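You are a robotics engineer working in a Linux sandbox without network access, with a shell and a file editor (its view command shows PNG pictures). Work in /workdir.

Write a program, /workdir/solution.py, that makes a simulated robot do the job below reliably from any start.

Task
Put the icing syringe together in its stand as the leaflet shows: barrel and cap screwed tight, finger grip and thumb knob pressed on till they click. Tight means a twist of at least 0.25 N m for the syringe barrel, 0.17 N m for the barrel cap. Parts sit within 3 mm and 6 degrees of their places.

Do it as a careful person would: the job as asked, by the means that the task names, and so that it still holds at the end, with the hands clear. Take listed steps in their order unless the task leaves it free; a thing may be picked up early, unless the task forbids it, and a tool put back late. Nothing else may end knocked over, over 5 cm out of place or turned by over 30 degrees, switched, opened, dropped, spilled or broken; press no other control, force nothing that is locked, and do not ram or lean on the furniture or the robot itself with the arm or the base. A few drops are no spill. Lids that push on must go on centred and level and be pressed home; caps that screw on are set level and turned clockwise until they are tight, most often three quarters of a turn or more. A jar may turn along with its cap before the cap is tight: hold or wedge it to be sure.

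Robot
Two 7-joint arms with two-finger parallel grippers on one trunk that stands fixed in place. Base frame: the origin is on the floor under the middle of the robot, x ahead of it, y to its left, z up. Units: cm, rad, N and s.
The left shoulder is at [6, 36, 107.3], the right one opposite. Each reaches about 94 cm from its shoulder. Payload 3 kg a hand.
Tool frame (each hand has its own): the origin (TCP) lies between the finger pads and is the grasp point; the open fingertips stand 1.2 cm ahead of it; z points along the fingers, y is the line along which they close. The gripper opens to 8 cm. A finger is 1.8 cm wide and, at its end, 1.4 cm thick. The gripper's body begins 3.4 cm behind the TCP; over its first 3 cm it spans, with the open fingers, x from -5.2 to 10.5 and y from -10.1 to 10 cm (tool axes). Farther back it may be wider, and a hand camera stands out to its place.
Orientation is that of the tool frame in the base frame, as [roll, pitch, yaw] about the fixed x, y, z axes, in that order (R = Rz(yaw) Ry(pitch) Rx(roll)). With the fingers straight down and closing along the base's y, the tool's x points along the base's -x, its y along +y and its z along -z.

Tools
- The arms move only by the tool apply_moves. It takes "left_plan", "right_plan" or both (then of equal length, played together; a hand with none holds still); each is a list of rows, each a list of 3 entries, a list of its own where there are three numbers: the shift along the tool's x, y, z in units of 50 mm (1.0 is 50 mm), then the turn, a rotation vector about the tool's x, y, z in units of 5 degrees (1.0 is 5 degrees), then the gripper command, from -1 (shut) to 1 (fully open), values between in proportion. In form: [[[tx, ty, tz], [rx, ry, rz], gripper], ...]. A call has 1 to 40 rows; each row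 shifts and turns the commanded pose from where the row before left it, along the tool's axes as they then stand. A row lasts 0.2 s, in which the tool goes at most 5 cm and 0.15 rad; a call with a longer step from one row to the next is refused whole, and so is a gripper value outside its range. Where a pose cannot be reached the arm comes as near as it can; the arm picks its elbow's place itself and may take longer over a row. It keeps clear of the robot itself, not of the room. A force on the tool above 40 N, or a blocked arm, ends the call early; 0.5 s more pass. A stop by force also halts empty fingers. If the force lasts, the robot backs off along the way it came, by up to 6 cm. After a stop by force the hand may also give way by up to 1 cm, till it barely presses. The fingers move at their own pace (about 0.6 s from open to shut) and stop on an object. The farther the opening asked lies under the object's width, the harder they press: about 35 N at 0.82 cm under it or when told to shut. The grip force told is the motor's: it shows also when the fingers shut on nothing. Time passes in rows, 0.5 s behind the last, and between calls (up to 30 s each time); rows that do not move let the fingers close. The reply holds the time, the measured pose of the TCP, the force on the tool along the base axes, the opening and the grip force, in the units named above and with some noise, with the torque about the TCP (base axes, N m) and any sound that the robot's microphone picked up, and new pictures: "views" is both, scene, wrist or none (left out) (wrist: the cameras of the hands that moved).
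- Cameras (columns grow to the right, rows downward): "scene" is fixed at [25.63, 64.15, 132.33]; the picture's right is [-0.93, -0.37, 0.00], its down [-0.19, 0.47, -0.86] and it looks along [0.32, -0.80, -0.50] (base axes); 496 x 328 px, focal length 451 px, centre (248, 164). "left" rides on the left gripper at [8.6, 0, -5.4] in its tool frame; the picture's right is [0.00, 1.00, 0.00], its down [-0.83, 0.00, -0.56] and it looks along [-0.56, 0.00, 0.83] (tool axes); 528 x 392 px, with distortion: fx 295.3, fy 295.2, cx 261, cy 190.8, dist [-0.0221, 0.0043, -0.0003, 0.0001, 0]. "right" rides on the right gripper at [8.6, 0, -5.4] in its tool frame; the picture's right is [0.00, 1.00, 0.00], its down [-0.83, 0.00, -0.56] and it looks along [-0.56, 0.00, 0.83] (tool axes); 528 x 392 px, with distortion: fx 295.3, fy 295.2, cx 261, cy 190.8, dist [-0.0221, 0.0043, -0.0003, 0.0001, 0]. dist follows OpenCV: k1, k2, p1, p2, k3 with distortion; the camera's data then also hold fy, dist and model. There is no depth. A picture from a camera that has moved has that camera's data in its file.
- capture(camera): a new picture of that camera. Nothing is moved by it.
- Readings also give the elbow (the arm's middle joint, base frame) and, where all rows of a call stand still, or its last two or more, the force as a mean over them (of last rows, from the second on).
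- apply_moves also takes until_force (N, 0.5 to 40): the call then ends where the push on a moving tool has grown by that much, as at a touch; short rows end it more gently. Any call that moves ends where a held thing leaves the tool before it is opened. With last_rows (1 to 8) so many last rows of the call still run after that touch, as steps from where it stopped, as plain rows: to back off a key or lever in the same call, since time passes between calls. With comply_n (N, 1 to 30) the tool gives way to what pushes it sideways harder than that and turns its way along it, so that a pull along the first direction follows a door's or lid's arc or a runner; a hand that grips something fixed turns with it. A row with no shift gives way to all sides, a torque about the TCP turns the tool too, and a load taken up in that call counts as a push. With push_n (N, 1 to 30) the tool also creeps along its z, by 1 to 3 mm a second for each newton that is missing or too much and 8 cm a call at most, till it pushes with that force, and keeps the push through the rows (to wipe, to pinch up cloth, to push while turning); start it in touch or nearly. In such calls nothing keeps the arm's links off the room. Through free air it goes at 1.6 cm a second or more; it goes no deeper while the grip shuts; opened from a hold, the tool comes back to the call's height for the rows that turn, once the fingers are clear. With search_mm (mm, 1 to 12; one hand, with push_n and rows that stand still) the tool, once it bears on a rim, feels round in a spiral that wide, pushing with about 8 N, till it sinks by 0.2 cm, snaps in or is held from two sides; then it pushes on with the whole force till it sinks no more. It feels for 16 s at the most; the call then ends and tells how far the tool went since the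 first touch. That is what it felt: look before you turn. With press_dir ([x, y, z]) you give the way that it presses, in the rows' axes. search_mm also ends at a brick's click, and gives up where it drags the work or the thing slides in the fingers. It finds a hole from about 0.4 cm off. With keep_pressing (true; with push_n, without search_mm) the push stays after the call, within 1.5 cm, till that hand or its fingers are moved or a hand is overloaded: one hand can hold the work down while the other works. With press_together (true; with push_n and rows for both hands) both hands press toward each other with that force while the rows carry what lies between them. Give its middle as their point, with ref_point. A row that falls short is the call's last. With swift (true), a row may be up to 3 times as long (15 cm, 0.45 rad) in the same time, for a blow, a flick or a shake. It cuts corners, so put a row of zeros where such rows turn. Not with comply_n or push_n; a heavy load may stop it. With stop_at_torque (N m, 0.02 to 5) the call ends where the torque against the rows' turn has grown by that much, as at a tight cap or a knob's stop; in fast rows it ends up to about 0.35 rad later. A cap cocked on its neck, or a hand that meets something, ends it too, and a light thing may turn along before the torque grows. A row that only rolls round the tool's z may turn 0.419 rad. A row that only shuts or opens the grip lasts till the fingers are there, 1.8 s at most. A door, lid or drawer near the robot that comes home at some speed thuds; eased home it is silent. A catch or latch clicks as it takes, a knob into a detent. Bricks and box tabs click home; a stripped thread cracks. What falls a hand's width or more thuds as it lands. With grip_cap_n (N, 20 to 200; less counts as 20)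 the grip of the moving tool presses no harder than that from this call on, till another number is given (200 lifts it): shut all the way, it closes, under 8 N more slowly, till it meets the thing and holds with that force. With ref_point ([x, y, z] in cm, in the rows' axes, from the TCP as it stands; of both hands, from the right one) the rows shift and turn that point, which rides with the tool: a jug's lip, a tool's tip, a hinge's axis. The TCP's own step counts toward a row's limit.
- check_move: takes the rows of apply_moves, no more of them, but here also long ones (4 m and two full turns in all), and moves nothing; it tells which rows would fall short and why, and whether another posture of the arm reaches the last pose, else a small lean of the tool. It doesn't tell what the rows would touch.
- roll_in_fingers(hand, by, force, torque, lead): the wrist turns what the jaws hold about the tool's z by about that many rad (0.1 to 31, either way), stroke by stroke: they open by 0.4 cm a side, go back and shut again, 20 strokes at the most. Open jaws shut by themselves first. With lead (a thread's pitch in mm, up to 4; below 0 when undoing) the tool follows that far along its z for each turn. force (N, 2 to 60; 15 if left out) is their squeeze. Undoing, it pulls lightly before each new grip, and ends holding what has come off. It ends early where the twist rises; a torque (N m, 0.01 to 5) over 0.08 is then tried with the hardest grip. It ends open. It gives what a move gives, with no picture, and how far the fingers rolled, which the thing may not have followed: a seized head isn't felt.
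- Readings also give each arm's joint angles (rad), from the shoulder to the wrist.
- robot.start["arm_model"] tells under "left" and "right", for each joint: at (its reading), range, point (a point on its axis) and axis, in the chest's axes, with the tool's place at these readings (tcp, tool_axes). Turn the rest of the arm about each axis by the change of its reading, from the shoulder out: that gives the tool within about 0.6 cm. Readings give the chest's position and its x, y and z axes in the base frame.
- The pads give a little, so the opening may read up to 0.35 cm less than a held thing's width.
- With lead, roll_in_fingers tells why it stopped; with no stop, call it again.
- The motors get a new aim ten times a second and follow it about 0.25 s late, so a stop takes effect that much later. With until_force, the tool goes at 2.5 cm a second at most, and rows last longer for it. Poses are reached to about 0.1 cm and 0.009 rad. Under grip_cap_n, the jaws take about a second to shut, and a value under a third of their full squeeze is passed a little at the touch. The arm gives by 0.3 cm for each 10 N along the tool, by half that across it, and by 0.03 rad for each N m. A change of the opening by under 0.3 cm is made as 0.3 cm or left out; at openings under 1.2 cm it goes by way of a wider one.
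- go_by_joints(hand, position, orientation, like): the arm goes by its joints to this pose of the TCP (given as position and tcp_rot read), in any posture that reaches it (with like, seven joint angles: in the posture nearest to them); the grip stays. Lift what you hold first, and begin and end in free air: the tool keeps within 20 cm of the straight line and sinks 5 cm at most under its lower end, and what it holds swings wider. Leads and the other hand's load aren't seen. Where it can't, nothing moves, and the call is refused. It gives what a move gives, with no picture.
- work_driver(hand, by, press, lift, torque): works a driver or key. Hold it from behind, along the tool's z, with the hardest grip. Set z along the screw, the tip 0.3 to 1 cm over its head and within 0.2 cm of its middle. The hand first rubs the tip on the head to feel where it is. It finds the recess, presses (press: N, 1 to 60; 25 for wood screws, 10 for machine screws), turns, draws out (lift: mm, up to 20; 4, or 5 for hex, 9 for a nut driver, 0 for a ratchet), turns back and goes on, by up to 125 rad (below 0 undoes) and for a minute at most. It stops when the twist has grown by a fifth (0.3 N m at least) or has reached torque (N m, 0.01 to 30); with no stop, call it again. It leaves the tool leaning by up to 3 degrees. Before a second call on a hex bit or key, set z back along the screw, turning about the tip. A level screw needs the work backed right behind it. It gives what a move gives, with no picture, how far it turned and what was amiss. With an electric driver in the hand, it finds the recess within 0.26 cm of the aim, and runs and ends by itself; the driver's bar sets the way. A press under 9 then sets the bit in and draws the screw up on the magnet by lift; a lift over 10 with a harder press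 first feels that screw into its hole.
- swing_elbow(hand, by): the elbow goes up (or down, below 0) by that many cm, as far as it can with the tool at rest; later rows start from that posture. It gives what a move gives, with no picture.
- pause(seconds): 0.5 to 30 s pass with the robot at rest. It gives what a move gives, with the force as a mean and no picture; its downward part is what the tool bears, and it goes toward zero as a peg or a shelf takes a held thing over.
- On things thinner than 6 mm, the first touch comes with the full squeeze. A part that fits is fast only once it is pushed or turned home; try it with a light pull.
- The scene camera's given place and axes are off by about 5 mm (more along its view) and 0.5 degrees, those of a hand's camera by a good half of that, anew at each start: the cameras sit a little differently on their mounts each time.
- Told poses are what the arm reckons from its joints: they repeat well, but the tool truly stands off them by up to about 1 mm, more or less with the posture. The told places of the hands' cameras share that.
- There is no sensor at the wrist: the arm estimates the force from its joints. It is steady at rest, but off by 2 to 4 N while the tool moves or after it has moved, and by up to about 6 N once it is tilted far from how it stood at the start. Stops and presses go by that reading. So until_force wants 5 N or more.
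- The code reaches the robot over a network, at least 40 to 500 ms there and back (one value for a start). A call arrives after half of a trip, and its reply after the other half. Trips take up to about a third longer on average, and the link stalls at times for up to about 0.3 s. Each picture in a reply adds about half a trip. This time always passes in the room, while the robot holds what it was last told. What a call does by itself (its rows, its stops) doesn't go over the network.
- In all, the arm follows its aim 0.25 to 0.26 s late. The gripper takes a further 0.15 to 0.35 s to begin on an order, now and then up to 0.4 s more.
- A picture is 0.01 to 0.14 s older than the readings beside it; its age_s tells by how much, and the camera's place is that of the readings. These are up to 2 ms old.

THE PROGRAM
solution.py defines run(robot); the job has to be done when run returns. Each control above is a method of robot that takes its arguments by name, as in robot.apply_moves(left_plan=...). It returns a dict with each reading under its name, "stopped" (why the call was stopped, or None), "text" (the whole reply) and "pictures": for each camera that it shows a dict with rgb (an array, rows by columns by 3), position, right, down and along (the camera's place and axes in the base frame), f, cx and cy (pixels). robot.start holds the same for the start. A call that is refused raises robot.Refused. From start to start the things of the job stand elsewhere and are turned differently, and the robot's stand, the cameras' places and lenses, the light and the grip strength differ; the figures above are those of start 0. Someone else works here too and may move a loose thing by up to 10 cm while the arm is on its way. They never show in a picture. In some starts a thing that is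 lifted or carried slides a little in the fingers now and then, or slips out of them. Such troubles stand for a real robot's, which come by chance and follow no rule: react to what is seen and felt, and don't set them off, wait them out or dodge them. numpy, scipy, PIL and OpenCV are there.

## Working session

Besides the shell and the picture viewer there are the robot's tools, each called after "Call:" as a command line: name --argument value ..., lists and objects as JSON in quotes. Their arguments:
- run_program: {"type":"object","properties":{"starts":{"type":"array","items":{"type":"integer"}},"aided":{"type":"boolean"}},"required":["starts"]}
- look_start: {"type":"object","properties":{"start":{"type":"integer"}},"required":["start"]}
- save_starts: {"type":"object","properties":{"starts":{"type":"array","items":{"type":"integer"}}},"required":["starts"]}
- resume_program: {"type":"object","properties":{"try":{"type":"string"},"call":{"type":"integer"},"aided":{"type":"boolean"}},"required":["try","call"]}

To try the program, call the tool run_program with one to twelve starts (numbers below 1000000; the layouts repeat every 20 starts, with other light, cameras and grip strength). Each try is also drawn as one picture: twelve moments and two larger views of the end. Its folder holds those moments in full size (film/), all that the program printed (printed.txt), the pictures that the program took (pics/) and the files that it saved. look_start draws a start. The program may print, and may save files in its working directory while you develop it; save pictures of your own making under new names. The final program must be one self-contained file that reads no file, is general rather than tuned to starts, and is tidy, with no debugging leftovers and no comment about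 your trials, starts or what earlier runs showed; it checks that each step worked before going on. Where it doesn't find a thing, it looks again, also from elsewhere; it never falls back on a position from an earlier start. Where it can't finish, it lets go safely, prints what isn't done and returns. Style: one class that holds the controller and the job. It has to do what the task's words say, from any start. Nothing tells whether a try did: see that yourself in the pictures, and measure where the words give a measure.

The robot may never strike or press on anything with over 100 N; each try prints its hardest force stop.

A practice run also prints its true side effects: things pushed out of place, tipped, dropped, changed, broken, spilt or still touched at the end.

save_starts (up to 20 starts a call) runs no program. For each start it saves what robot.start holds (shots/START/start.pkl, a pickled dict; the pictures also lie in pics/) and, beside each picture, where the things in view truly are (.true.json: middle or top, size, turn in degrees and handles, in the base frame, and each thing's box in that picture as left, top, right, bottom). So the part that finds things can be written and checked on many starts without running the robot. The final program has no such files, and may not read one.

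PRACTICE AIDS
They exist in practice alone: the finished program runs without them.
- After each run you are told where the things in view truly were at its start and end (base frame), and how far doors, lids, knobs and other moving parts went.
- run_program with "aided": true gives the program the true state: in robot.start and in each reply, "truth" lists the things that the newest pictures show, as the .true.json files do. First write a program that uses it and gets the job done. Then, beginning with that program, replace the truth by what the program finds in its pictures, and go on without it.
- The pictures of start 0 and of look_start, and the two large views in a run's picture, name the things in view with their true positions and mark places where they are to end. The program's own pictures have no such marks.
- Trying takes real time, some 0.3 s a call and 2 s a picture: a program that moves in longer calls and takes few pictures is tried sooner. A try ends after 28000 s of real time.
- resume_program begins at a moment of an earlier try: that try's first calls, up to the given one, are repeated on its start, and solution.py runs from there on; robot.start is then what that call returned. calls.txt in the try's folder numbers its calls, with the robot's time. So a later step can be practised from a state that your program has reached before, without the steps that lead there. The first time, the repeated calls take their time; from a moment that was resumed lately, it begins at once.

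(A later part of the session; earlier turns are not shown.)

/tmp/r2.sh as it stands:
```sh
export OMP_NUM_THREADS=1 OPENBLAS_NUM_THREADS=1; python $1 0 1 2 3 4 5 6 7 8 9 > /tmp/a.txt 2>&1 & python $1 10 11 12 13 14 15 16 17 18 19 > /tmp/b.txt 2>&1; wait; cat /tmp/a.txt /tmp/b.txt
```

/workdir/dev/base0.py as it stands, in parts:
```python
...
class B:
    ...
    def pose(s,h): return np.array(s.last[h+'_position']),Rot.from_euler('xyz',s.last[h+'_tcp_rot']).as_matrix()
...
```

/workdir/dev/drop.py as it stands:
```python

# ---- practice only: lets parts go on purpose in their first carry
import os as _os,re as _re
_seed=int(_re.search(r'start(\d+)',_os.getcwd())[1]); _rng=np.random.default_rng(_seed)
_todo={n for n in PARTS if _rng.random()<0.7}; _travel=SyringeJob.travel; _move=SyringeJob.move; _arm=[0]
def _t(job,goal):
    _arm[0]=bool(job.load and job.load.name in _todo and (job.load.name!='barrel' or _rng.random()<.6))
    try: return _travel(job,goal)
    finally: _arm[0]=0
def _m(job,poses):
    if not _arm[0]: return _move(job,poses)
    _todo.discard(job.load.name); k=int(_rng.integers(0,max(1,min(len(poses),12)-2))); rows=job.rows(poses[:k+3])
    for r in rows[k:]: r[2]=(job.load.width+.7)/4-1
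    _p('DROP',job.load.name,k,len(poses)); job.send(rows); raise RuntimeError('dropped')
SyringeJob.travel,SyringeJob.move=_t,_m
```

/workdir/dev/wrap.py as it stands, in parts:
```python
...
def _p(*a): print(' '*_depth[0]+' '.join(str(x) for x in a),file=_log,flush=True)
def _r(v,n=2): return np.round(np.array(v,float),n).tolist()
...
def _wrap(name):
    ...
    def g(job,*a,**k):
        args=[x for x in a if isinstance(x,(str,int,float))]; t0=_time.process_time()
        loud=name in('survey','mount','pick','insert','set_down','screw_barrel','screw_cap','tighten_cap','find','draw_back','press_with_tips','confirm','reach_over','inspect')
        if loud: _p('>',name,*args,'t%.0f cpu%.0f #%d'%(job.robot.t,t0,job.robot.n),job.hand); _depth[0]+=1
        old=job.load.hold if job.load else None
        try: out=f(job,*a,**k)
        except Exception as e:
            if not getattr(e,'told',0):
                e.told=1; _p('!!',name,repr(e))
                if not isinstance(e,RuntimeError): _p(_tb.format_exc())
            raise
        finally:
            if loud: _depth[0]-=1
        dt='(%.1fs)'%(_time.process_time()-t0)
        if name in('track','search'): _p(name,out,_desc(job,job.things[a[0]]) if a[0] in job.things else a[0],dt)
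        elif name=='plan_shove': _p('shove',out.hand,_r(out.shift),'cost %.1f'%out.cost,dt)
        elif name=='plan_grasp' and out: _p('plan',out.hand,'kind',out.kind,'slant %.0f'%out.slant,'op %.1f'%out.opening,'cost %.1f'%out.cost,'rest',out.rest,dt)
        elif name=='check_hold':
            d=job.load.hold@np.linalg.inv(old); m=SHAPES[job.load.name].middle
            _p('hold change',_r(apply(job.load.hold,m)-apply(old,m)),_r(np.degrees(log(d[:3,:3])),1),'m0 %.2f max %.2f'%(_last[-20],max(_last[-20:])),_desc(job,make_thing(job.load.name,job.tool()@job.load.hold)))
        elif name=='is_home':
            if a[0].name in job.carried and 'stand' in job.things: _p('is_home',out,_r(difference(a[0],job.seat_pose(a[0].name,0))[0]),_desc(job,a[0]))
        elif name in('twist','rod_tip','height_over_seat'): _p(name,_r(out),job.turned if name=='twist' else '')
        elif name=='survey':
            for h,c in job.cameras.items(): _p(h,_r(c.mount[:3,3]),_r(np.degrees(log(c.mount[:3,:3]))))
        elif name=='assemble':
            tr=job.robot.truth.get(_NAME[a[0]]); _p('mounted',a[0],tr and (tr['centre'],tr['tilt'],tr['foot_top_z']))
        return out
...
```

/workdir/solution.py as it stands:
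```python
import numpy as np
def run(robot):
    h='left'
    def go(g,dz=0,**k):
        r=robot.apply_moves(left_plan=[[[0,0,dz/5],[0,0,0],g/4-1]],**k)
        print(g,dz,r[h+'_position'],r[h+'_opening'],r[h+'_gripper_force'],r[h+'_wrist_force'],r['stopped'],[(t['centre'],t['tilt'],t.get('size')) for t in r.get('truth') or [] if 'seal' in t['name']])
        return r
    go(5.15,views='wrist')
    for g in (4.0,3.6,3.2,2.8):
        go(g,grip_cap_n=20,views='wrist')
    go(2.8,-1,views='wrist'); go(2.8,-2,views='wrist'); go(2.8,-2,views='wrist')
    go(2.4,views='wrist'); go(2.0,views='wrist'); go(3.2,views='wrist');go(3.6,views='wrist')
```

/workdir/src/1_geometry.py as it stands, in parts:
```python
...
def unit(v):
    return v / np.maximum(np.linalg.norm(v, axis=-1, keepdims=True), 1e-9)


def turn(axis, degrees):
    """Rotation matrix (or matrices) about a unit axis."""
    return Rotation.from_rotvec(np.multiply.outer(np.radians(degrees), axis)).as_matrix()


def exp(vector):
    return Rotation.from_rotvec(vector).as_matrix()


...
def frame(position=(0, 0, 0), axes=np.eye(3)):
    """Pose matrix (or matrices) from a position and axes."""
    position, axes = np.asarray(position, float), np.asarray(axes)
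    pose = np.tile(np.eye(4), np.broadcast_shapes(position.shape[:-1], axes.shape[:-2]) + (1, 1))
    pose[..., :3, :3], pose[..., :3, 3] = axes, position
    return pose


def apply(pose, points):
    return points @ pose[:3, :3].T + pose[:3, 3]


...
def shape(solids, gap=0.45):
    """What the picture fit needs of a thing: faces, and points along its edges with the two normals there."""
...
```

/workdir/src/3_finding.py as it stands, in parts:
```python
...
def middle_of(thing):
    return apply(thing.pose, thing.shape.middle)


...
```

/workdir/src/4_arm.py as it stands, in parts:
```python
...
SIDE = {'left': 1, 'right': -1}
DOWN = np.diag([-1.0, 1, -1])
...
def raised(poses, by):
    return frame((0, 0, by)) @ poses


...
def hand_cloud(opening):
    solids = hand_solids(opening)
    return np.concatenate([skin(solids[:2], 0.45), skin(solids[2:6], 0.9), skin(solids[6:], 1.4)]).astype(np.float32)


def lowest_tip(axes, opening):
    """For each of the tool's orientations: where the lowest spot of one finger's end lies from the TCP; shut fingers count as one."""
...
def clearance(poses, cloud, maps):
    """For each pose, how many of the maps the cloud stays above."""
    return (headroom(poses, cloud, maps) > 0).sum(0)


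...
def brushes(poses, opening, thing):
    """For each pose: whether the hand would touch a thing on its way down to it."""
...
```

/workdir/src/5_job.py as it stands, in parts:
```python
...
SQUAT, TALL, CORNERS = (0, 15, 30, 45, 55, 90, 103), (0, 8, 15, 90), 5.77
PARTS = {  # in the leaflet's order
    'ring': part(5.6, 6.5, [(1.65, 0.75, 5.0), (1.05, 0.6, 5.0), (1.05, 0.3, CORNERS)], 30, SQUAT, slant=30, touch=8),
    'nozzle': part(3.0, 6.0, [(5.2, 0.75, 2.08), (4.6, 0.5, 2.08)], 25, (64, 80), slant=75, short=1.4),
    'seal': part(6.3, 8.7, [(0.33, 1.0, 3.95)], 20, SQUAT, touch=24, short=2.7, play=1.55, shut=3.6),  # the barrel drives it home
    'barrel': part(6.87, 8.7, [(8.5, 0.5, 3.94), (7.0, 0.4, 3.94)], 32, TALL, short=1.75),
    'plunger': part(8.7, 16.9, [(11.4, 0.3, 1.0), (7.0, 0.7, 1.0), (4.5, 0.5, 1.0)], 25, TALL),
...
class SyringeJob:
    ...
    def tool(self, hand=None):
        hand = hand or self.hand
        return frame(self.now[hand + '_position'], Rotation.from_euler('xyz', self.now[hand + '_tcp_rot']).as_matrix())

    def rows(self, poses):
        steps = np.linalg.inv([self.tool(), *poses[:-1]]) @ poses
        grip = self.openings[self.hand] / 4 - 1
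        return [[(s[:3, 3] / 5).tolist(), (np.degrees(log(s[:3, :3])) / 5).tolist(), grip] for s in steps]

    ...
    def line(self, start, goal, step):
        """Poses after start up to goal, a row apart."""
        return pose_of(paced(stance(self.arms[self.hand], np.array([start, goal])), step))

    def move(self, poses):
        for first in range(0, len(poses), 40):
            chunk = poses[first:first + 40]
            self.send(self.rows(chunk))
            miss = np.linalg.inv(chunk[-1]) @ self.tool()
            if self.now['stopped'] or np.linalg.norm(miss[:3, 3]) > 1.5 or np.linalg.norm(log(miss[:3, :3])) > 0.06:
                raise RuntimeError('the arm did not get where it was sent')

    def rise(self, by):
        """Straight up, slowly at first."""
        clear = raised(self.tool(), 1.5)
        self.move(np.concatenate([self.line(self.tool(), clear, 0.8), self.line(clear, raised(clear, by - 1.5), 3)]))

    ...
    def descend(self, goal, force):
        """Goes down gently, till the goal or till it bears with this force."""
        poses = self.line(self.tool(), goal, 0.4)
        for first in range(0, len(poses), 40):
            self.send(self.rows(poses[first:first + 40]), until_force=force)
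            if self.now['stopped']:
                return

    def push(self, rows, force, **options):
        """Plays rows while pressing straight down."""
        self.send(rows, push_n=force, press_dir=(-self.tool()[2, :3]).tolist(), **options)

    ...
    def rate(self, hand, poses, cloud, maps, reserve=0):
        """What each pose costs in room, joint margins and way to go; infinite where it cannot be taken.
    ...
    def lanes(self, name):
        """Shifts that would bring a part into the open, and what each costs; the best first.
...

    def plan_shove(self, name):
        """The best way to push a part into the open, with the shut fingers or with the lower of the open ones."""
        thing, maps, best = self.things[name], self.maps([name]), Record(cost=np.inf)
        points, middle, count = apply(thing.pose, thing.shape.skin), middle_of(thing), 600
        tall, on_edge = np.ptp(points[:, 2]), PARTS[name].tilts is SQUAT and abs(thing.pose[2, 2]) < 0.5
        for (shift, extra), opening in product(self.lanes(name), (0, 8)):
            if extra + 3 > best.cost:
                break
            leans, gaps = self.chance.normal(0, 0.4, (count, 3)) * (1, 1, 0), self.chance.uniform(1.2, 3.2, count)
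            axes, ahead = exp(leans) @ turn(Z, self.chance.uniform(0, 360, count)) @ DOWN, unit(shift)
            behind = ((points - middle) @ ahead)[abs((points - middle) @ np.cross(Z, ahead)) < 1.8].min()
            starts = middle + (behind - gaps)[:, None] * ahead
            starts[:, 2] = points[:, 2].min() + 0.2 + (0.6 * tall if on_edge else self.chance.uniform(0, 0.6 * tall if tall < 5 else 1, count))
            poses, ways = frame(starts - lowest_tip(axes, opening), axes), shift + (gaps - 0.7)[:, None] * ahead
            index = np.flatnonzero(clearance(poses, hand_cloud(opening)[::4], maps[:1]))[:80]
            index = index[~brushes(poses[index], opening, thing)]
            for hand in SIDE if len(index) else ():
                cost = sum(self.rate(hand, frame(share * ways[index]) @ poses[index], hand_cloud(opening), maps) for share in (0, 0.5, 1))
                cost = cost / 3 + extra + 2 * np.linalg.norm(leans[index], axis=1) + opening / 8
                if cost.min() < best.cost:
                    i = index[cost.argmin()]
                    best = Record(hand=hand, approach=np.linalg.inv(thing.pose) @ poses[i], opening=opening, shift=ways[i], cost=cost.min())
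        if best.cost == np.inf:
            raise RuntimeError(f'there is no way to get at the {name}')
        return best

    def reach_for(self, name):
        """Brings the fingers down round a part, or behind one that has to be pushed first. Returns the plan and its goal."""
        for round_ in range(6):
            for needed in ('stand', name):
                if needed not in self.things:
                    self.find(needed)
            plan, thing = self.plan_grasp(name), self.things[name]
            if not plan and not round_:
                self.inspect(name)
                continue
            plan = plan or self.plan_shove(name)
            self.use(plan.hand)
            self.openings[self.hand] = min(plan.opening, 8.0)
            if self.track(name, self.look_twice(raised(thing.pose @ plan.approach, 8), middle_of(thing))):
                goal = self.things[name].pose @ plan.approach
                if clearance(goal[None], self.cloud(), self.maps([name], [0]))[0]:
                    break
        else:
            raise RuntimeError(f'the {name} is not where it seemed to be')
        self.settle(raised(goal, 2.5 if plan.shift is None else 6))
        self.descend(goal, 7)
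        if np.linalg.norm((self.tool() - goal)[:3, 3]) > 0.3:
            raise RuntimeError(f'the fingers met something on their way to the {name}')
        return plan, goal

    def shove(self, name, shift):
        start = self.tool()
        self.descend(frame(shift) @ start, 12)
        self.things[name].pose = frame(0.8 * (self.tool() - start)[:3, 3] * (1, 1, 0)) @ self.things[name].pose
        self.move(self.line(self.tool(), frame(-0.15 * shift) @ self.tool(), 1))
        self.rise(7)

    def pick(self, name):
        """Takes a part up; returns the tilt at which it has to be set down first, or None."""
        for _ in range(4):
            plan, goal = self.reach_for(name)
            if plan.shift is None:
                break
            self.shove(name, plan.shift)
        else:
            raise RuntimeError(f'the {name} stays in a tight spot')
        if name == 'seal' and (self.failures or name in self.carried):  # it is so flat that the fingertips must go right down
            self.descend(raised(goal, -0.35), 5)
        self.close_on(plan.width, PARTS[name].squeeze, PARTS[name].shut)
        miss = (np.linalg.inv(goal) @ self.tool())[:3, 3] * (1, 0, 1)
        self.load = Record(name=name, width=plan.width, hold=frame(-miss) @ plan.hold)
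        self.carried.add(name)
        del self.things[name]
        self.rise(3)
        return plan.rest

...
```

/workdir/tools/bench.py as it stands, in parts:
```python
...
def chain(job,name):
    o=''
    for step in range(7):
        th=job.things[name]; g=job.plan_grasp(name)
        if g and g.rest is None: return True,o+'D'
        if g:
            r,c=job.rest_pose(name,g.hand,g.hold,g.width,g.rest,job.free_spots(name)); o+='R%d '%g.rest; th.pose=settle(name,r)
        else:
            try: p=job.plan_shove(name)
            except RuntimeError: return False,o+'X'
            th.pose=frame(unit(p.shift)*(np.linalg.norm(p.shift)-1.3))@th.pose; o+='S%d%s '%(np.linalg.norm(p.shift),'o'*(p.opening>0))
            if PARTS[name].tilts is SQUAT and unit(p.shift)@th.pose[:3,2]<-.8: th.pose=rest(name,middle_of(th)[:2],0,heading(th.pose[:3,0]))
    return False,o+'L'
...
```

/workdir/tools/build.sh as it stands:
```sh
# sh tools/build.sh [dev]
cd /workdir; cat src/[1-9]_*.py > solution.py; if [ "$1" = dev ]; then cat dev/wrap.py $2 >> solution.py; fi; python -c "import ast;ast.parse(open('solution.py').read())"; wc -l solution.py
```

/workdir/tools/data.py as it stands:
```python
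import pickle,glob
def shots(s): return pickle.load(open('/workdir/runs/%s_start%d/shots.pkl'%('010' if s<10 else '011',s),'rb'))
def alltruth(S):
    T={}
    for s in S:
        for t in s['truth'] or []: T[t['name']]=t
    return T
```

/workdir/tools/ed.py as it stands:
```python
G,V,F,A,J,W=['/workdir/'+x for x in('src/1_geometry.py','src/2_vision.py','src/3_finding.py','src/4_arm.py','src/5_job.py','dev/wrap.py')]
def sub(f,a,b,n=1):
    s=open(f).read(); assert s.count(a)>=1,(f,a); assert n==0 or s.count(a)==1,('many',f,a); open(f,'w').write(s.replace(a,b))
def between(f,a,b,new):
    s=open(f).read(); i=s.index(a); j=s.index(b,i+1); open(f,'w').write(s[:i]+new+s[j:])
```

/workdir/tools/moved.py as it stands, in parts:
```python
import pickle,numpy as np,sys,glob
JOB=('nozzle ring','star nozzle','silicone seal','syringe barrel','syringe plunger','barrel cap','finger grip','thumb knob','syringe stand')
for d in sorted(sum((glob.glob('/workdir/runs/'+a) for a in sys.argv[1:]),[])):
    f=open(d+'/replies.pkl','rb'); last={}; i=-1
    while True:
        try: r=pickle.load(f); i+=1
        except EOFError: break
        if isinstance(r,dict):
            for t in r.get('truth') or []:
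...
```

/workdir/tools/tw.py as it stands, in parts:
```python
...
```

View /workdir/view/a.png

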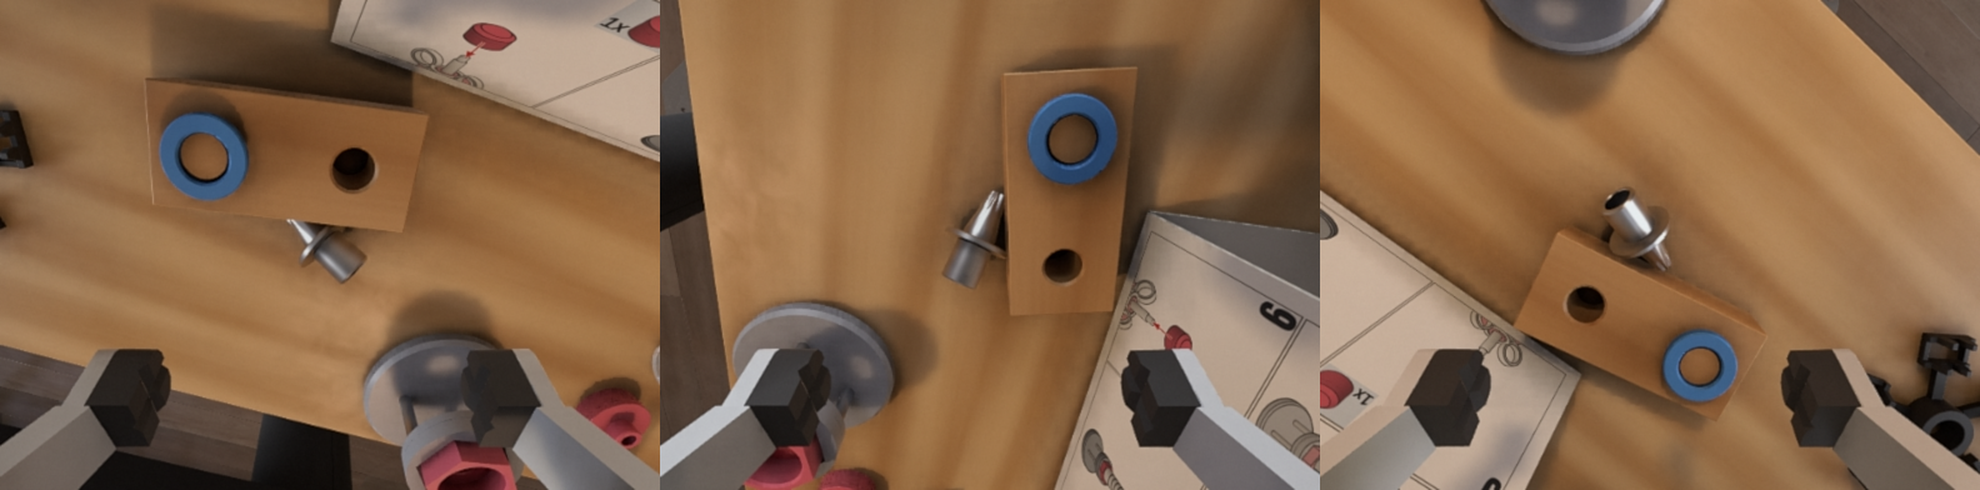

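```bash
cd /workdir && python - <<'E'
exec(open('/workdir/tools/ed.py').read())
between(J,"    def plan_shove(self, name):","    def reach_for(self, name):",'''    def fingertip_spots(self, thing, ahead, drags, count):
        """Random spots behind a part, or just over its top, from which a fingertip can move it ahead; and each one's run-up."""
        points, middle, draw = apply(thing.pose, thing.shape.skin), middle_of(thing), self.chance.uniform
        if drags:
            top = points[points[:, 2] > points[:, 2].max() - 0.15]
            return self.chance.choice(top, count) + 0.45 * Z, np.zeros(count)
        aside, tall = np.cross(Z, ahead), np.ptp(points[:, 2])
        behind, gaps = ((points - middle) @ ahead)[abs((points - middle) @ aside) < 1.8].min(), draw(1.2, 3.2, count)
        spots = middle + np.outer(behind - gaps, ahead) + np.outer(draw(-0.7, 0.7, count), aside)
        on_edge = PARTS[thing.name].tilts is SQUAT and abs(thing.pose[2, 2]) < 0.5
        spots[:, 2] = points[:, 2].min() + 0.2 + (0.6 * tall if on_edge else draw(0, 0.6 * tall if tall < 5 else 1, count))
        return spots, gaps - 0.7

    def plan_shove(self, name):
        """The best way to get a part into the open with the shut fingers, or with the lower of the open ones:
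        pushed from behind, or else dragged by its top."""
        thing, maps, best, count = self.things[name], self.maps([name]), Record(cost=np.inf), 600
        for (shift, extra), opening, drags in product(self.lanes(name), (0, 8), (False, True)):
            extra, cloud = extra + opening / 8 + 5 * drags, hand_cloud(opening)
            if extra + 3 > best.cost:
                continue
            leans = self.chance.normal(0, 0.4, (count, 3)) * (1, 1, 0)
            axes = exp(leans) @ turn(Z, self.chance.uniform(0, 360, count)) @ DOWN
            spots, runups = self.fingertip_spots(thing, unit(shift), drags, count)
            poses, ways = frame(spots - lowest_tip(axes, opening), axes), shift + np.outer(runups, unit(shift))
            index = np.flatnonzero(clearance(raised(poses, -0.6 * drags), cloud[::4], maps[:1]))[:80]
            index = index[~brushes(poses[index], opening, thing)]
            for hand in SIDE if len(index) else ():
                costs = [self.rate(hand, frame(share * ways[index]) @ poses[index], cloud, maps) for share in (0, 0.5, 1)]
                cost = np.mean(costs, 0) + extra + 2 * np.linalg.norm(leans[index], axis=1)
                if cost.min() < best.cost:
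                    i = index[cost.argmin()]
                    best = Record(hand=hand, approach=np.linalg.inv(thing.pose) @ poses[i], opening=opening,
                                  shift=ways[i], drags=drags, cost=cost.min())
        if best.cost == np.inf:
            raise RuntimeError(f'there is no way to get at the {name}')
        return best

''')
between(J,"    def shove(self, name, shift):","    def pick(self, name):",'''    def shove(self, name, plan):
        start = self.tool()
        if plan.drags:
            self.descend(raised(start, -0.8), 5)
            self.push(self.rows(self.line(self.tool(), frame(plan.shift) @ self.tool(), 0.6)), 5)
        else:
            self.descend(frame(plan.shift) @ start, 12)
            self.move(self.line(self.tool(), frame(-0.3 * unit(plan.shift)) @ self.tool(), 1))
        self.things[name].pose = frame(0.8 * (self.tool() - start)[:3, 3] * (1, 1, 0)) @ self.things[name].pose
        self.rise(7)

''')
sub(J,"self.shove(name, plan.shift)","self.shove(name, plan)")
sub(W,"_p('shove',out.hand,_r(out.shift),","_p('shove',out.hand,_r(out.shift),'drags',out.drags,'op',out.opening,")
E
sed -i "s/'o'\*(p.opening>0))/'o'*(p.opening>0)+'d'*p.drags)/" tools/bench.py; cat tools/worlds.py | head -30; sh tools/build.sh; NAMES=nozzle,seal,knob timeout 550 sh /tmp/r2.sh tools/bench.py
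```

```text
import sys,time,pickle,glob; sys.path[:0]=['/workdir/tools']
exec(''.join(open(f).read() for f in sorted(glob.glob('/workdir/src/[1-9]_*.py'))))
from data import *
def views_of(S,cams):
    out=[]
    for s in S:
        h=s['cam']; rd=s['rd']; out.append(make_view(s['pic'],cams[h],rd[h+'_opening'],frame(rd[h+'_position'],Rotation.from_euler('xyz',rd[h+'_tcp_rot']).as_matrix())))
    return out
def world(s,fresh=False):
    st=pickle.load(open('/workdir/shots/%d/start.pkl'%s,'rb')); job=SyringeJob(Record(start=st)); f='/tmp/world%d.pkl'%s
    job.now=dict(st)
    for h,a in job.arms.items():
        q=np.array([st[h+'_joint angles']]); g=pointing_down((36,44*a.side,108),-40*a.side); s0,s1=stance(a,job.tool(h)),stance(a,g)
        q=postures(a,q[0],s0,s1[None])[0]
        job.now[h+'_joint angles']=q[0].tolist(); job.now[h+'_position']=g[:3,3].tolist(); job.now[h+'_tcp_rot']=Rotation.from_matrix(g[:3,:3]).as_euler('xyz').tolist()
    import os
    if os.path.exists(f) and not fresh:
        th,lf,job.table,job.backdrop=pickle.load(open(f,'rb')); job.things={n:make_thing(n,p) for n,p in th.items()}; job.leaflets=[make_thing('leaflet',p) for p in lf]; return job
    S=shots(s); A=views_of(S,job.cameras); job.cameras['right'].wood=wood_chroma(A[2:5]); job.cameras['left'].wood=wood_chroma(A[8:11]); V=A[2:5]+A[8:11]
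    job.map_room(V)
    for n in('stand','ring','cap','knob'): job.search(n,V,0.2)
    fit(list(job.things.values()),A[2:],job.leaflets,(5,4,3,2,1.5,1,.8),list(job.cameras.values()))
    job.things={'stand':job.things['stand']}
    for n in ('ring', 'cap', 'knob', 'barrel', 'plunger', 'grip', 'nozzle', 'seal'): job.search(n,V)
    if s==0: job.things['plunger']=make_thing('plunger',frame((*alltruth(S)['syringe plunger']['centre'][:2],74)))
    job.map_room(V)
    pickle.dump(({n:t.pose for n,t in job.things.items()},[t.pose for t in job.leaflets],job.table,job.backdrop),open(f,'wb')); return job
if __name__=='__main__':
  for s in map(int,sys.argv[1:]):
    job=world(s); o=''; t0=time.time()
1655 solution.py
0 nozz113[S5 R64 D] nozz64[D] seal0[R0 D] knob0[D] knob180[R103 R30 D] knob90[R30 D]
1 nozz113[R64 D] nozz64[D] seal0[S6o R0 D] knob0[R0 D] knob180[R103 R45 D] knob90[R45 D]
2 nozz113[S9 S13 R64 D] nozz64[R64 D] seal0[S5o D] knob0[D] knob180[R103 R30 D] knob90[R15 D]
3 nozz113[S13 R64 D] nozz64[D] seal0[D] knob0[R0 D] knob180[R103 R15 D] knob90[R90 R45 D]
4 nozz113[R64 D] nozz64[D] seal0[S2od S3od S3o S3od R0 D](17s) knob0[D] knob180[R103 R15 D] knob90[R15 D]
5 nozz113[R64 D] nozz64[D] seal0[D] knob0[D] knob180[R103 R15 D] knob90[R15 D]
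6 nozz113[D] nozz64[D] seal0[S11o D] knob0[R0 D] knob180[R103 R15 D] knob90[R90 R30 D]
7 nozz113[S11d R64 D] nozz64[D] seal0[S12o D] knob0[D] knob180[R103 R15 D] knob90[R30 D]
8 nozz113[D] nozz64[D] seal0[R0 D] knob0[D] knob180[R103 R30 D] knob90[R15 D]
9 nozz113[S12o S6 R64 D] nozz64[D] seal0[D] knob0[R0 D] knob180[R103 R30 D] knob90[R15 D]
10 nozz113[S4 R64 D] nozz64[R64 D] seal0[R0 D] knob0[D] knob180[R103 R15 D] knob90[R15 D]
11 nozz113[S6 R64 D] nozz64[D] seal0[R0 D] knob0[D] knob180[R103 R15 D] knob90[R15 D]
12 nozz113[R64 D] nozz64[D] seal0[S11d D] knob0[D] knob180[R103 R15 D] knob90[R15 D]
13 nozz113[S9 R64 D] nozz64[D] seal0[D] knob0[D] knob180[R103 R90 R45 D] knob90[R15 D]
14 nozz113[R64 D] nozz64[D] seal0[D] knob0[D] knob180[R103 R30 D] knob90[R15 D]
15 nozz113[S12 R64 D] nozz64[D] seal0[S8d D] knob0[D] knob180[R103 R30 D] knob90[R30 D]
16 nozz113[S12 R64 D] nozz64[D] seal0[S11o D] knob0[D] knob180[R103 R15 D] knob90[R15 D]
17 nozz113[R64 D] nozz64[S6 D] seal0[D] knob0[D] knob180[R103 R30 D] knob90[R15 D]
18 nozz113[R64 D] nozz64[D] **seal0[S4o S6o S4o X]@63.3,-0.4,-97(15s) knob0[D] knob180[R103 R15 D] knob90[R15 D]
19 nozz113[R64 D] nozz64[D] seal0[D] knob0[D] knob180[R103 R45 D] knob90[R30 R0 D]
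```

```bash
cd /workdir && sh tools/build.sh dev dev/drop.py && cat tools/ov.sh
```

```text
1744 solution.py
cd /workdir; for r in runs/$1_*; do echo == $r; grep -e '!!' -e CRASH -e END -e shove -e '> find' -e 'press_with' $r/log.txt | cut -c1-150; cat $r/printed.txt; done; python tools/moved.py "$1_*"; python tools/tw.py $(cd runs; ls -d $1_*) | grep -v '^$' | sed 's/\[F[0-9]*\]//g'
```

Call:
run_program --starts '[30,41,43,44]' --aided true

```text
start 30: the program ran to its end; ended at 1065 s after 689 calls; force stops 1, the hardest at 49 N; side effects: none; picture: runs/030_start30/film.png
truly, at the start (base frame, cm): syringe stand middle [59.7, 2.3, 77.2], turned -88.0 degrees; nozzle ring middle [48.1, -5.3, 75.1], turned -53.0 degrees; star nozzle middle [65.9, -10.1, 76.8], turned -86.0 degrees; silicone seal middle [58.8, 27.1, 78.4], turned -87.0 degrees; syringe plunger middle [56.4, -10.3, 80.7], turned 36.0 degrees; syringe barrel middle [59.8, -22.0, 76.0], turned -100.0 degrees; barrel cap middle [45.5, 5.1, 75.4], turned 165.0 degrees; finger grip middle [49.9, 27.8, 75.3], turned -112.0 degrees; thumb knob middle [48.6, 13.2, 74.9], turned 132.0 degrees; nozzle holder middle [59.0, 23.5, 76.2], turned -87.0 degrees; syringe leaflet middle [76.9, 2.0, 88.3], turned -90.0 degrees; roller cage middle [54.5, 43.4, 74.9], turned -72.0 degrees; turntable leaflet middle [76.8, 57.5, 88.3], turned -90.0 degrees
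truly, at the end (base frame, cm): syringe stand middle [60.0, 2.3, 77.2], turned -105.0 degrees; nozzle ring middle [60.0, 2.3, 80.7], turned -46.0 degrees; silicone seal middle [60.0, 2.3, 80.6], turned 51.0 degrees; syringe plunger middle [60.0, 2.4, 89.4], turned 48.0 degrees; syringe barrel middle [60.0, 2.3, 85.9], turned 89.0 degrees; barrel cap middle [60.0, 2.3, 91.1], turned 162.0 degrees; finger grip middle [60.0, 2.3, 92.7], turned 75.0 degrees; thumb knob middle [60.0, 2.4, 96.1], turned 10.0 degrees; bronze bush middle [47.0, 52.5, 74.9], turned -90.0 degrees; roller cage middle [54.5, 43.4, 74.9], turned -72.0 degrees; turntable foot middle [56.5, 65.0, 77.1], turned -90.0 degrees; nozzle holder middle [59.0, 23.5, 76.2], turned -87.0 degrees

start 41: the program ran to its end; ended at 988 s after 584 calls; force stops 0; side effects: none; picture: runs/030_start41/film.png
truly, at the start (base frame, cm): syringe stand middle [53.3, -1.4, 77.2], turned -93.0 degrees; nozzle ring middle [41.0, 12.5, 75.1], turned -93.0 degrees; star nozzle middle [43.3, 22.9, 76.8], turned -137.0 degrees; silicone seal middle [54.9, 18.8, 78.4], turned -90.0 degrees; syringe plunger middle [60.0, -28.7, 80.7], turned 160.0 degrees; syringe barrel middle [48.9, -21.3, 76.0], turned 50.0 degrees; barrel cap middle [41.7, 0.5, 75.4], turned 58.0 degrees; finger grip middle [40.0, -8.5, 75.3], turned 86.0 degrees; thumb knob middle [63.3, -18.6, 74.9], turned -132.0 degrees; syringe leaflet middle [69.2, 6.6, 88.3], turned -91.0 degrees; nozzle holder middle [54.9, 15.2, 76.2], turned -90.0 degrees; turntable leaflet middle [71.9, 52.5, 88.3], turned -90.0 degrees; roller cage middle [49.5, 38.4, 74.9], turned -72.0 degrees
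truly, at the end (base frame, cm): syringe stand middle [53.3, -1.3, 77.2], turned -99.0 degrees; nozzle ring middle [53.3, -1.3, 80.7], turned -100.0 degrees; syringe barrel middle [53.3, -1.3, 85.9], turned 96.0 degrees; finger grip middle [53.3, -1.3, 92.7], turned 80.0 degrees; thumb knob middle [53.3, -1.4, 96.1], turned -6.0 degrees; bronze bush middle [42.0, 47.5, 74.9], turned -90.0 degrees; roller cage middle [49.5, 38.4, 74.9], turned -72.0 degrees; turntable foot middle [51.5, 60.0, 77.1], turned -90.0 degrees; centre knob middle [40.5, 70.5, 74.7], turned -90.0 degrees; turntable leaflet middle [71.9, 52.5, 88.3], turned -90.0 degrees

start 43: the program ran to its end; ended at 898 s after 638 calls; force stops 2, the hardest at 51 N; side effects: none; picture: runs/030_start43/film.png
truly, at the start (base frame, cm): syringe stand middle [42.0, 1.7, 77.2], turned -109.0 degrees; nozzle ring middle [44.4, 17.0, 75.1], turned 134.0 degrees; star nozzle middle [57.7, 2.8, 76.8], turned 15.0 degrees; silicone seal middle [54.6, 21.5, 78.4], turned -81.0 degrees; syringe plunger middle [37.9, -19.1, 80.7], turned 122.0 degrees; syringe barrel middle [52.8, -16.6, 76.0], turned 114.0 degrees; barrel cap middle [44.6, -12.4, 75.4], turned -81.0 degrees; finger grip middle [46.8, -28.3, 75.3], turned 143.0 degrees; thumb knob middle [67.1, -29.2, 74.9], turned 139.0 degrees; syringe leaflet middle [70.0, -2.7, 88.3], turned -88.0 degrees; nozzle holder middle [55.2, 17.9, 76.2], turned -81.0 degrees; roller cage middle [49.5, 38.4, 74.9], turned -72.0 degrees
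truly, at the end (base frame, cm): syringe stand middle [41.8, 1.7, 77.2], turned -113.0 degrees; nozzle ring middle [41.8, 1.7, 80.6], turned 6.0 degrees; star nozzle middle [41.8, 1.7, 79.8], turned -111.0 degrees; silicone seal middle [41.8, 1.7, 80.6], turned -35.0 degrees; syringe plunger middle [41.8, 1.7, 89.4], turned -169.0 degrees; syringe barrel middle [41.8, 1.7, 85.9], turned -68.0 degrees; barrel cap middle [41.8, 1.7, 91.1], turned -171.0 degrees; finger grip middle [41.8, 1.7, 92.7], turned -113.0 degrees; thumb knob middle [41.8, 1.7, 96.1], turned 116.0 degrees; bronze bush middle [42.0, 47.5, 74.9], turned -90.0 degrees; roller cage middle [49.5, 38.4, 74.9], turned -72.0 degrees; turntable foot middle [51.5, 60.0, 77.1], turned -90.0 degrees; turntable leaflet middle [71.8, 52.5, 88.3], turned -90.0 degrees

start 44: the program ran to its end; ended at 1135 s after 738 calls; force stops 1, the hardest at 40 N; side effects: none; picture: runs/030_start44/film.png
truly, at the start (base frame, cm): syringe stand middle [61.6, 9.2, 77.2], turned -90.0 degrees; nozzle ring middle [52.2, 21.2, 75.1], turned -169.0 degrees; star nozzle middle [55.3, -6.4, 76.8], turned -63.0 degrees; silicone seal middle [65.6, 28.6, 78.4], turned -89.0 degrees; syringe plunger middle [64.5, -17.8, 80.7], turned 51.0 degrees; syringe barrel middle [64.5, -4.4, 76.0], turned 75.0 degrees; barrel cap middle [51.6, 6.3, 75.4], turned -90.0 degrees; finger grip middle [52.6, -17.6, 75.3], turned -159.0 degrees; thumb knob middle [49.1, -8.6, 74.9], turned -93.0 degrees; nozzle holder middle [65.6, 25.0, 76.2], turned -89.0 degrees; syringe leaflet middle [80.0, 7.5, 88.3], turned -91.0 degrees; roller cage middle [59.5, 48.4, 74.9], turned -72.0 degrees
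truly, at the end (base frame, cm): syringe stand middle [61.8, 9.1, 77.2], turned -99.0 degrees; nozzle ring middle [61.8, 9.1, 80.6], turned 140.0 degrees; silicone seal middle [61.7, 9.1, 80.6], turned 154.0 degrees; syringe plunger middle [61.8, 9.1, 89.4], turned -38.0 degrees; syringe barrel middle [61.8, 9.1, 85.9], turned -175.0 degrees; barrel cap middle [61.8, 9.1, 91.1], turned 84.0 degrees; finger grip middle [61.8, 9.1, 92.7], turned 80.0 degrees; thumb knob middle [61.8, 9.1, 96.1], turned -31.0 degrees; bronze bush middle [52.0, 57.5, 74.9], turned -90.0 degrees; roller cage middle [59.5, 48.4, 74.9], turned -72.0 degrees
```

```bash
cd /workdir && sh tools/ov.sh 030; grep -c DROP runs/030_*/log.txt
```

```text
== runs/030_start30
  !! send RuntimeError('the ring slipped out of the fingers')
 > find ring t115 cpu41 #63 left
  !! send RuntimeError('the nozzle slipped out of the fingers')
 > find nozzle t183 cpu48 #111 left
  !! send RuntimeError('the seal slipped out of the fingers')
 > find seal t281 cpu61 #164 left
> press_with_tips seal t370 cpu66 #231 left
  !! send RuntimeError('the barrel slipped out of the fingers')
 > find barrel t422 cpu69 #265 right
  !! close_on RuntimeError('the fingers did not close on the part')
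  !! send RuntimeError('the grip slipped out of the fingers')
 > find grip t837 cpu82 #534 left
  !! send RuntimeError('the knob slipped out of the fingers')
 > find knob t943 cpu90 #609 left
END t1064 cpu96 pics 126
== runs/030_start41
  !! send RuntimeError('the seal slipped out of the fingers')
 > find seal t203 cpu40 #118 left
> press_with_tips seal t265 cpu44 #161 left
  !! send RuntimeError('the cap slipped out of the fingers')
 > find cap t559 cpu56 #337 left
  !! send RuntimeError('the grip slipped out of the fingers')
 > find grip t752 cpu65 #449 left
  !! set_down RuntimeError('there is no place to set the knob down')
  !! send RuntimeError('the knob slipped out of the fingers')
 > find knob t925 cpu95 #544 right
END t988 cpu99 pics 103
== runs/030_start43
  !! send RuntimeError('the ring slipped out of the fingers')
 > find ring t101 cpu38 #61 left
  !! send RuntimeError('the ring slipped out of the fingers')
 > find ring t131 cpu42 #83 left
  !! send RuntimeError('the nozzle slipped out of the fingers')
 > find nozzle t198 cpu48 #135 left
  !! send RuntimeError('the seal slipped out of the fingers')
 > find seal t281 cpu57 #189 left
  !! set_down RuntimeError('there is no place to set the seal down')
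> press_with_tips seal t335 cpu61 #230 right
!! assemble RuntimeError('the seal sits too high')
> press_with_tips seal t363 cpu63 #257 right
  !! send RuntimeError('the plunger slipped out of the fingers')
 > find plunger t554 cpu68 #392 left
  !! send RuntimeError('the cap slipped out of the fingers')
 > find cap t659 cpu76 #467 left
  !! send RuntimeError('the knob slipped out of the fingers')
 > find knob t851 cpu86 #600 right
END t898 cpu89 pics 117
== runs/030_start44
  !! send RuntimeError('the ring slipped out of the fingers')
 > find ring t102 cpu37 #61 left
  !! send RuntimeError('the nozzle slipped out of the fingers')
 > find nozzle t171 cpu43 #114 left
  !! send RuntimeError('the seal slipped out of the fingers')
 > find seal t244 cpu52 #162 left
  !! plan_shove RuntimeError('there is no way to get at the seal')
  !! plan_shove RuntimeError('there is no way to get at the seal')
  !! plan_shove RuntimeError('there is no way to get at the seal')
  !! plan_shove RuntimeError('there is no way to get at the seal')
> press_with_tips seal t432 cpu89 #270 left
  shove left [-11.0, 0.02, 0.0] drags True op 0 cost 8.8 (0.3s)
  !! send RuntimeError('the plunger slipped out of the fingers')
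 > find plunger t703 cpu103 #444 right
  !! close_on RuntimeError('the fingers did not close on the part')
  !! send RuntimeError('the grip slipped out of the fingers')
 > find grip t967 cpu117 #626 right
  !! send RuntimeError('the knob slipped out of the fingers')
 > find knob t1053 cpu130 #679 right
END t1135 cpu139 pics 139
== 030_start30
screw_barrel: 0.04 137/-88  0.03 247/-88  0.01 356/-88  0.12 177/-88  0.13 155/-88  0.48 142/-89  0.54 137/-94  
screw_cap: 0.14 68/-94  0.0 172/-94  0.02 274/-94  0.16 73/-94  0.25 73/-94  0.39 73/-100  0.42 73/-105  
== 030_start41
screw_barrel: 0.0 228/-93  0.05 334/-93  0.06 80/-93  0.06 256/-93  0.03 233/-93  0.01 211/-93  0.38 202/-93  0.3 202/-93  
screw_cap: 0.01 212/-93  0.03 322/-93  0.03 73/-93  0.15 228/-93  0.18 227/-93  0.44 227/-97  0.52 227/-99  
== 030_start43
screw_barrel: 0.01 304/-108  0.06 41/-108  0.05 138/-108  0.04 335/-108  0.04 313/-108  0.37 295/-108  0.49 293/-108  
screw_cap: 0.04 261/-108  0.03 354/-108  0.02 86/-108  0.15 257/-108  0.62 256/-111  0.67 256/-113  
== 030_start44
screw_barrel: -0.01 59/-90  0.09 166/-90  -0.02 275/-90  0.06 91/-90  0.1 68/-90  0.32 52/-91  0.19 52/-91  0.58 50/-95  0.42 50/-95  
screw_cap: -0.03 212/-95  0.02 320/-95  0.03 68/-95  0.19 258/-95  0.26 258/-95  0.59 259/-98  0.5 259/-99  
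runs/030_start30/log.txt:6
runs/030_start41/log.txt:4
runs/030_start43/log.txt:6
runs/030_start44/log.txt:6
```

```bash
cd /workdir && grep -n -i "above 40\|force on the tool went\|overload\|blocked" runs/030_*/log.txt | cut -c1-260 | head; grep -n "stopped in row" runs/030_*/log.txt | grep -v "touch\|held thing" | cut -c1-300; echo; awk '/> mount knob/{f=1} f{print}' runs/030_start41/log.txt | grep -v picture | cut -c1-210 | head -60
```

```text
runs/030_start30/log.txt:177: #242 t385 {'until_force': 28} [59.83, 2.3, 82.95] F [-1.2, 0.6, 2.0] op 2.32 0.1 stopped in row 6 (left hand): the force on the tool passed its limit at 49 N (the readings are from after the stop); the 
runs/030_start43/log.txt:81:  #113 t174 {'push_n': 10, 'search_mm': 3} [42.12, 1.59, 81.98] F [-0.7, 1.1, -1.3] op 4.96 29.2 stopped in row 4 (left hand): it sank and bears again, or is held from two sides; the commanded pose is now the measured 
runs/030_start43/log.txt:125:  #165 t251 {'push_n': 10, 'search_mm': 3} [41.81, 1.73, 83.5] F [1.4, -1.2, 0.5] op 1.95 20.8 stopped in row 4 (right hand): it sank and bears again, or is held from two sides; the commanded pose is now the measure 
runs/030_start43/log.txt:187: #243 t351 {'until_force': 34} [42.49, 2.22, 84.44] F [0.9, -2.0, 3.1] op 2.33 0.1 stopped in row 6 (right hand): the force on the tool passed its limit at 42 N (the readings are from after the stop); th 
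runs/030_start43/log.txt:208: #269 t379 {'until_force': 34} [42.03, 1.87, 82.9] F [1.0, 0.8, 3.2] op 2.33 0.1 stopped in row 4 (right hand): the force on the tool passed its limit at 51 N (the readings are from after the stop); th 
runs/030_start44/log.txt:63:  #91 t143 {'push_n': 10, 'search_mm': 3} [61.55, 9.19, 82.01] F [0.0, -0.1, 0.6] op 4.97 32.0 stopped in row 4 (left hand): it sank and bears again, or is held from two sides; the commanded pose is now the measured 
runs/030_start44/log.txt:201:  #252 t412 {'until_force': 5} [54.62, 36.18, 75.22] F [-0.3, -0.3, -0.1] op 5.18 0.1 stopped in row 1 (left hand): the force on the tool passed its limit at 40 N (the readings are from after the stop); the 
runs/030_start44/log.txt:478:  #656 t1022 {'push_n': 10, 'search_mm': 3} [61.88, 9.18, 93.2] F [-2.4, 2.2, 0.0] op 2.92 31.9 stopped in row 4 (right hand): it sank and bears again, or is held from two sides; the commanded pose is now the measure 

> mount knob t902 cpu94 #529 right
 > pick knob t902 cpu94 #529 right
  plan right kind 0 slant 15 op 4.0 cost 3.1 rest 0 (0.1s)
  track True knob at [63.34, -18.69, 74.97] tilt 0.0 yaw 6.4 m 0.82 sh 1.00 | true [63.3, -18.6, 74.9] t0 y-132 (0.1s)
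  #538 t915 {'until_force': 7} [63.31, -18.84, 75.48] F [-1.2, 0.8, -0.3] op 4.17 0.0  
  #539 t917 {'grip_cap_n': 200} [63.31, -18.84, 75.52] F [-2.8, 1.2, 0.4] op 2.7 42.9  
 > set_down 0 t918 cpu95 #540 right
  !! set_down RuntimeError('there is no place to set the knob down')
> draw_back t918 cpu95 #540 right
> mount knob t919 cpu95 #541 right
 > insert knob t919 cpu95 #541 right
  DROP knob 6 17
  #543 t922 {} [58.41, -10.15, 95.29] F [0.0, -0.6, 1.5] op 3.5 0.1  ['heard: thud']
  !! send RuntimeError('the knob slipped out of the fingers')
> draw_back t922 cpu95 #543 right
> mount knob t925 cpu95 #544 right
 > find knob t925 cpu95 #544 right
  search True knob at [57.84, -12.85, 74.99] tilt 0.0 yaw 4.6 m 0.82 sh 1.00 | true [57.9, -12.8, 74.9] t0 y-157 (1.7s)
 is_home False [4.56, -11.52, -21.11] knob at [57.84, -12.85, 74.99] tilt 0.0 yaw 4.6 m 0.82 sh 1.00 | true [57.9, -12.8, 74.9] t0 y-157
 > pick knob t938 cpu97 #553 right
  plan right kind 0 slant 0 op 4.0 cost 4.1 rest None (0.1s)
  track True knob at [57.82, -12.9, 75.01] tilt 0.0 yaw 4.6 m 0.84 sh 1.00 | true [57.9, -12.8, 74.9] t0 y-157 (0.1s)
  #562 t956 {'until_force': 7} [57.81, -12.84, 75.55] F [-2.0, 2.0, 2.8] op 4.0 0.2  
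  #563 t957 {'grip_cap_n': 200} [57.81, -12.84, 75.57] F [-2.0, 2.0, 3.1] op 2.67 42.8  
 > insert knob t959 cpu97 #564 right
  hold change [0.0, 0.0, 0.0] [0.0, 0.0, 0.0] m0 0.59 max 0.60 knob at [53.22, -1.33, 109.63] tilt 0.1 yaw 155.1 m 1.00 sh 0.00 | true [53.2, -1.3, 109.5] t0 y-6
  track True stand at [53.29, -1.38, 85.19] tilt 0.2 yaw 19.8 m 0.71 sh 1.00 | true [53.3, -1.3, 77.2] t0 y-99 (0.2s)
  rod_tip [53.3, -1.39] 
  #573 t972 {'until_force': 6} [53.33, -1.39, 96.9] F [-0.8, -0.3, 1.8] op 2.67 43.1 stopped in row 6 (right hand): touch 
  height_over_seat 0.24 
  height_over_seat 0.24 
  #574 t974 {'until_force': 28} [53.41, -1.35, 96.76] F [-1.2, 0.1, 1.2] op 2.67 42.4 stopped in row 6 (right hand): touch ['heard: snap']
> confirm knob t978 cpu98 #576 right
 track True stand at [53.25, -1.37, 85.53] tilt 0.2 yaw 20.2 m 0.73 sh 1.00 | true [53.3, -1.3, 77.2] t0 y-99 (0.2s)
 is_home True [0.01, -0.06, -0.0] knob at [53.26, -1.4, 96.1] tilt 0.3 yaw 136.2 m 0.77 sh 1.00 | true [53.3, -1.4, 96.1] t0 y-6
mounted knob ([53.3, -1.4, 96.1], 0, [95.2, 97.0])
END t988 cpu99 pics 103
```

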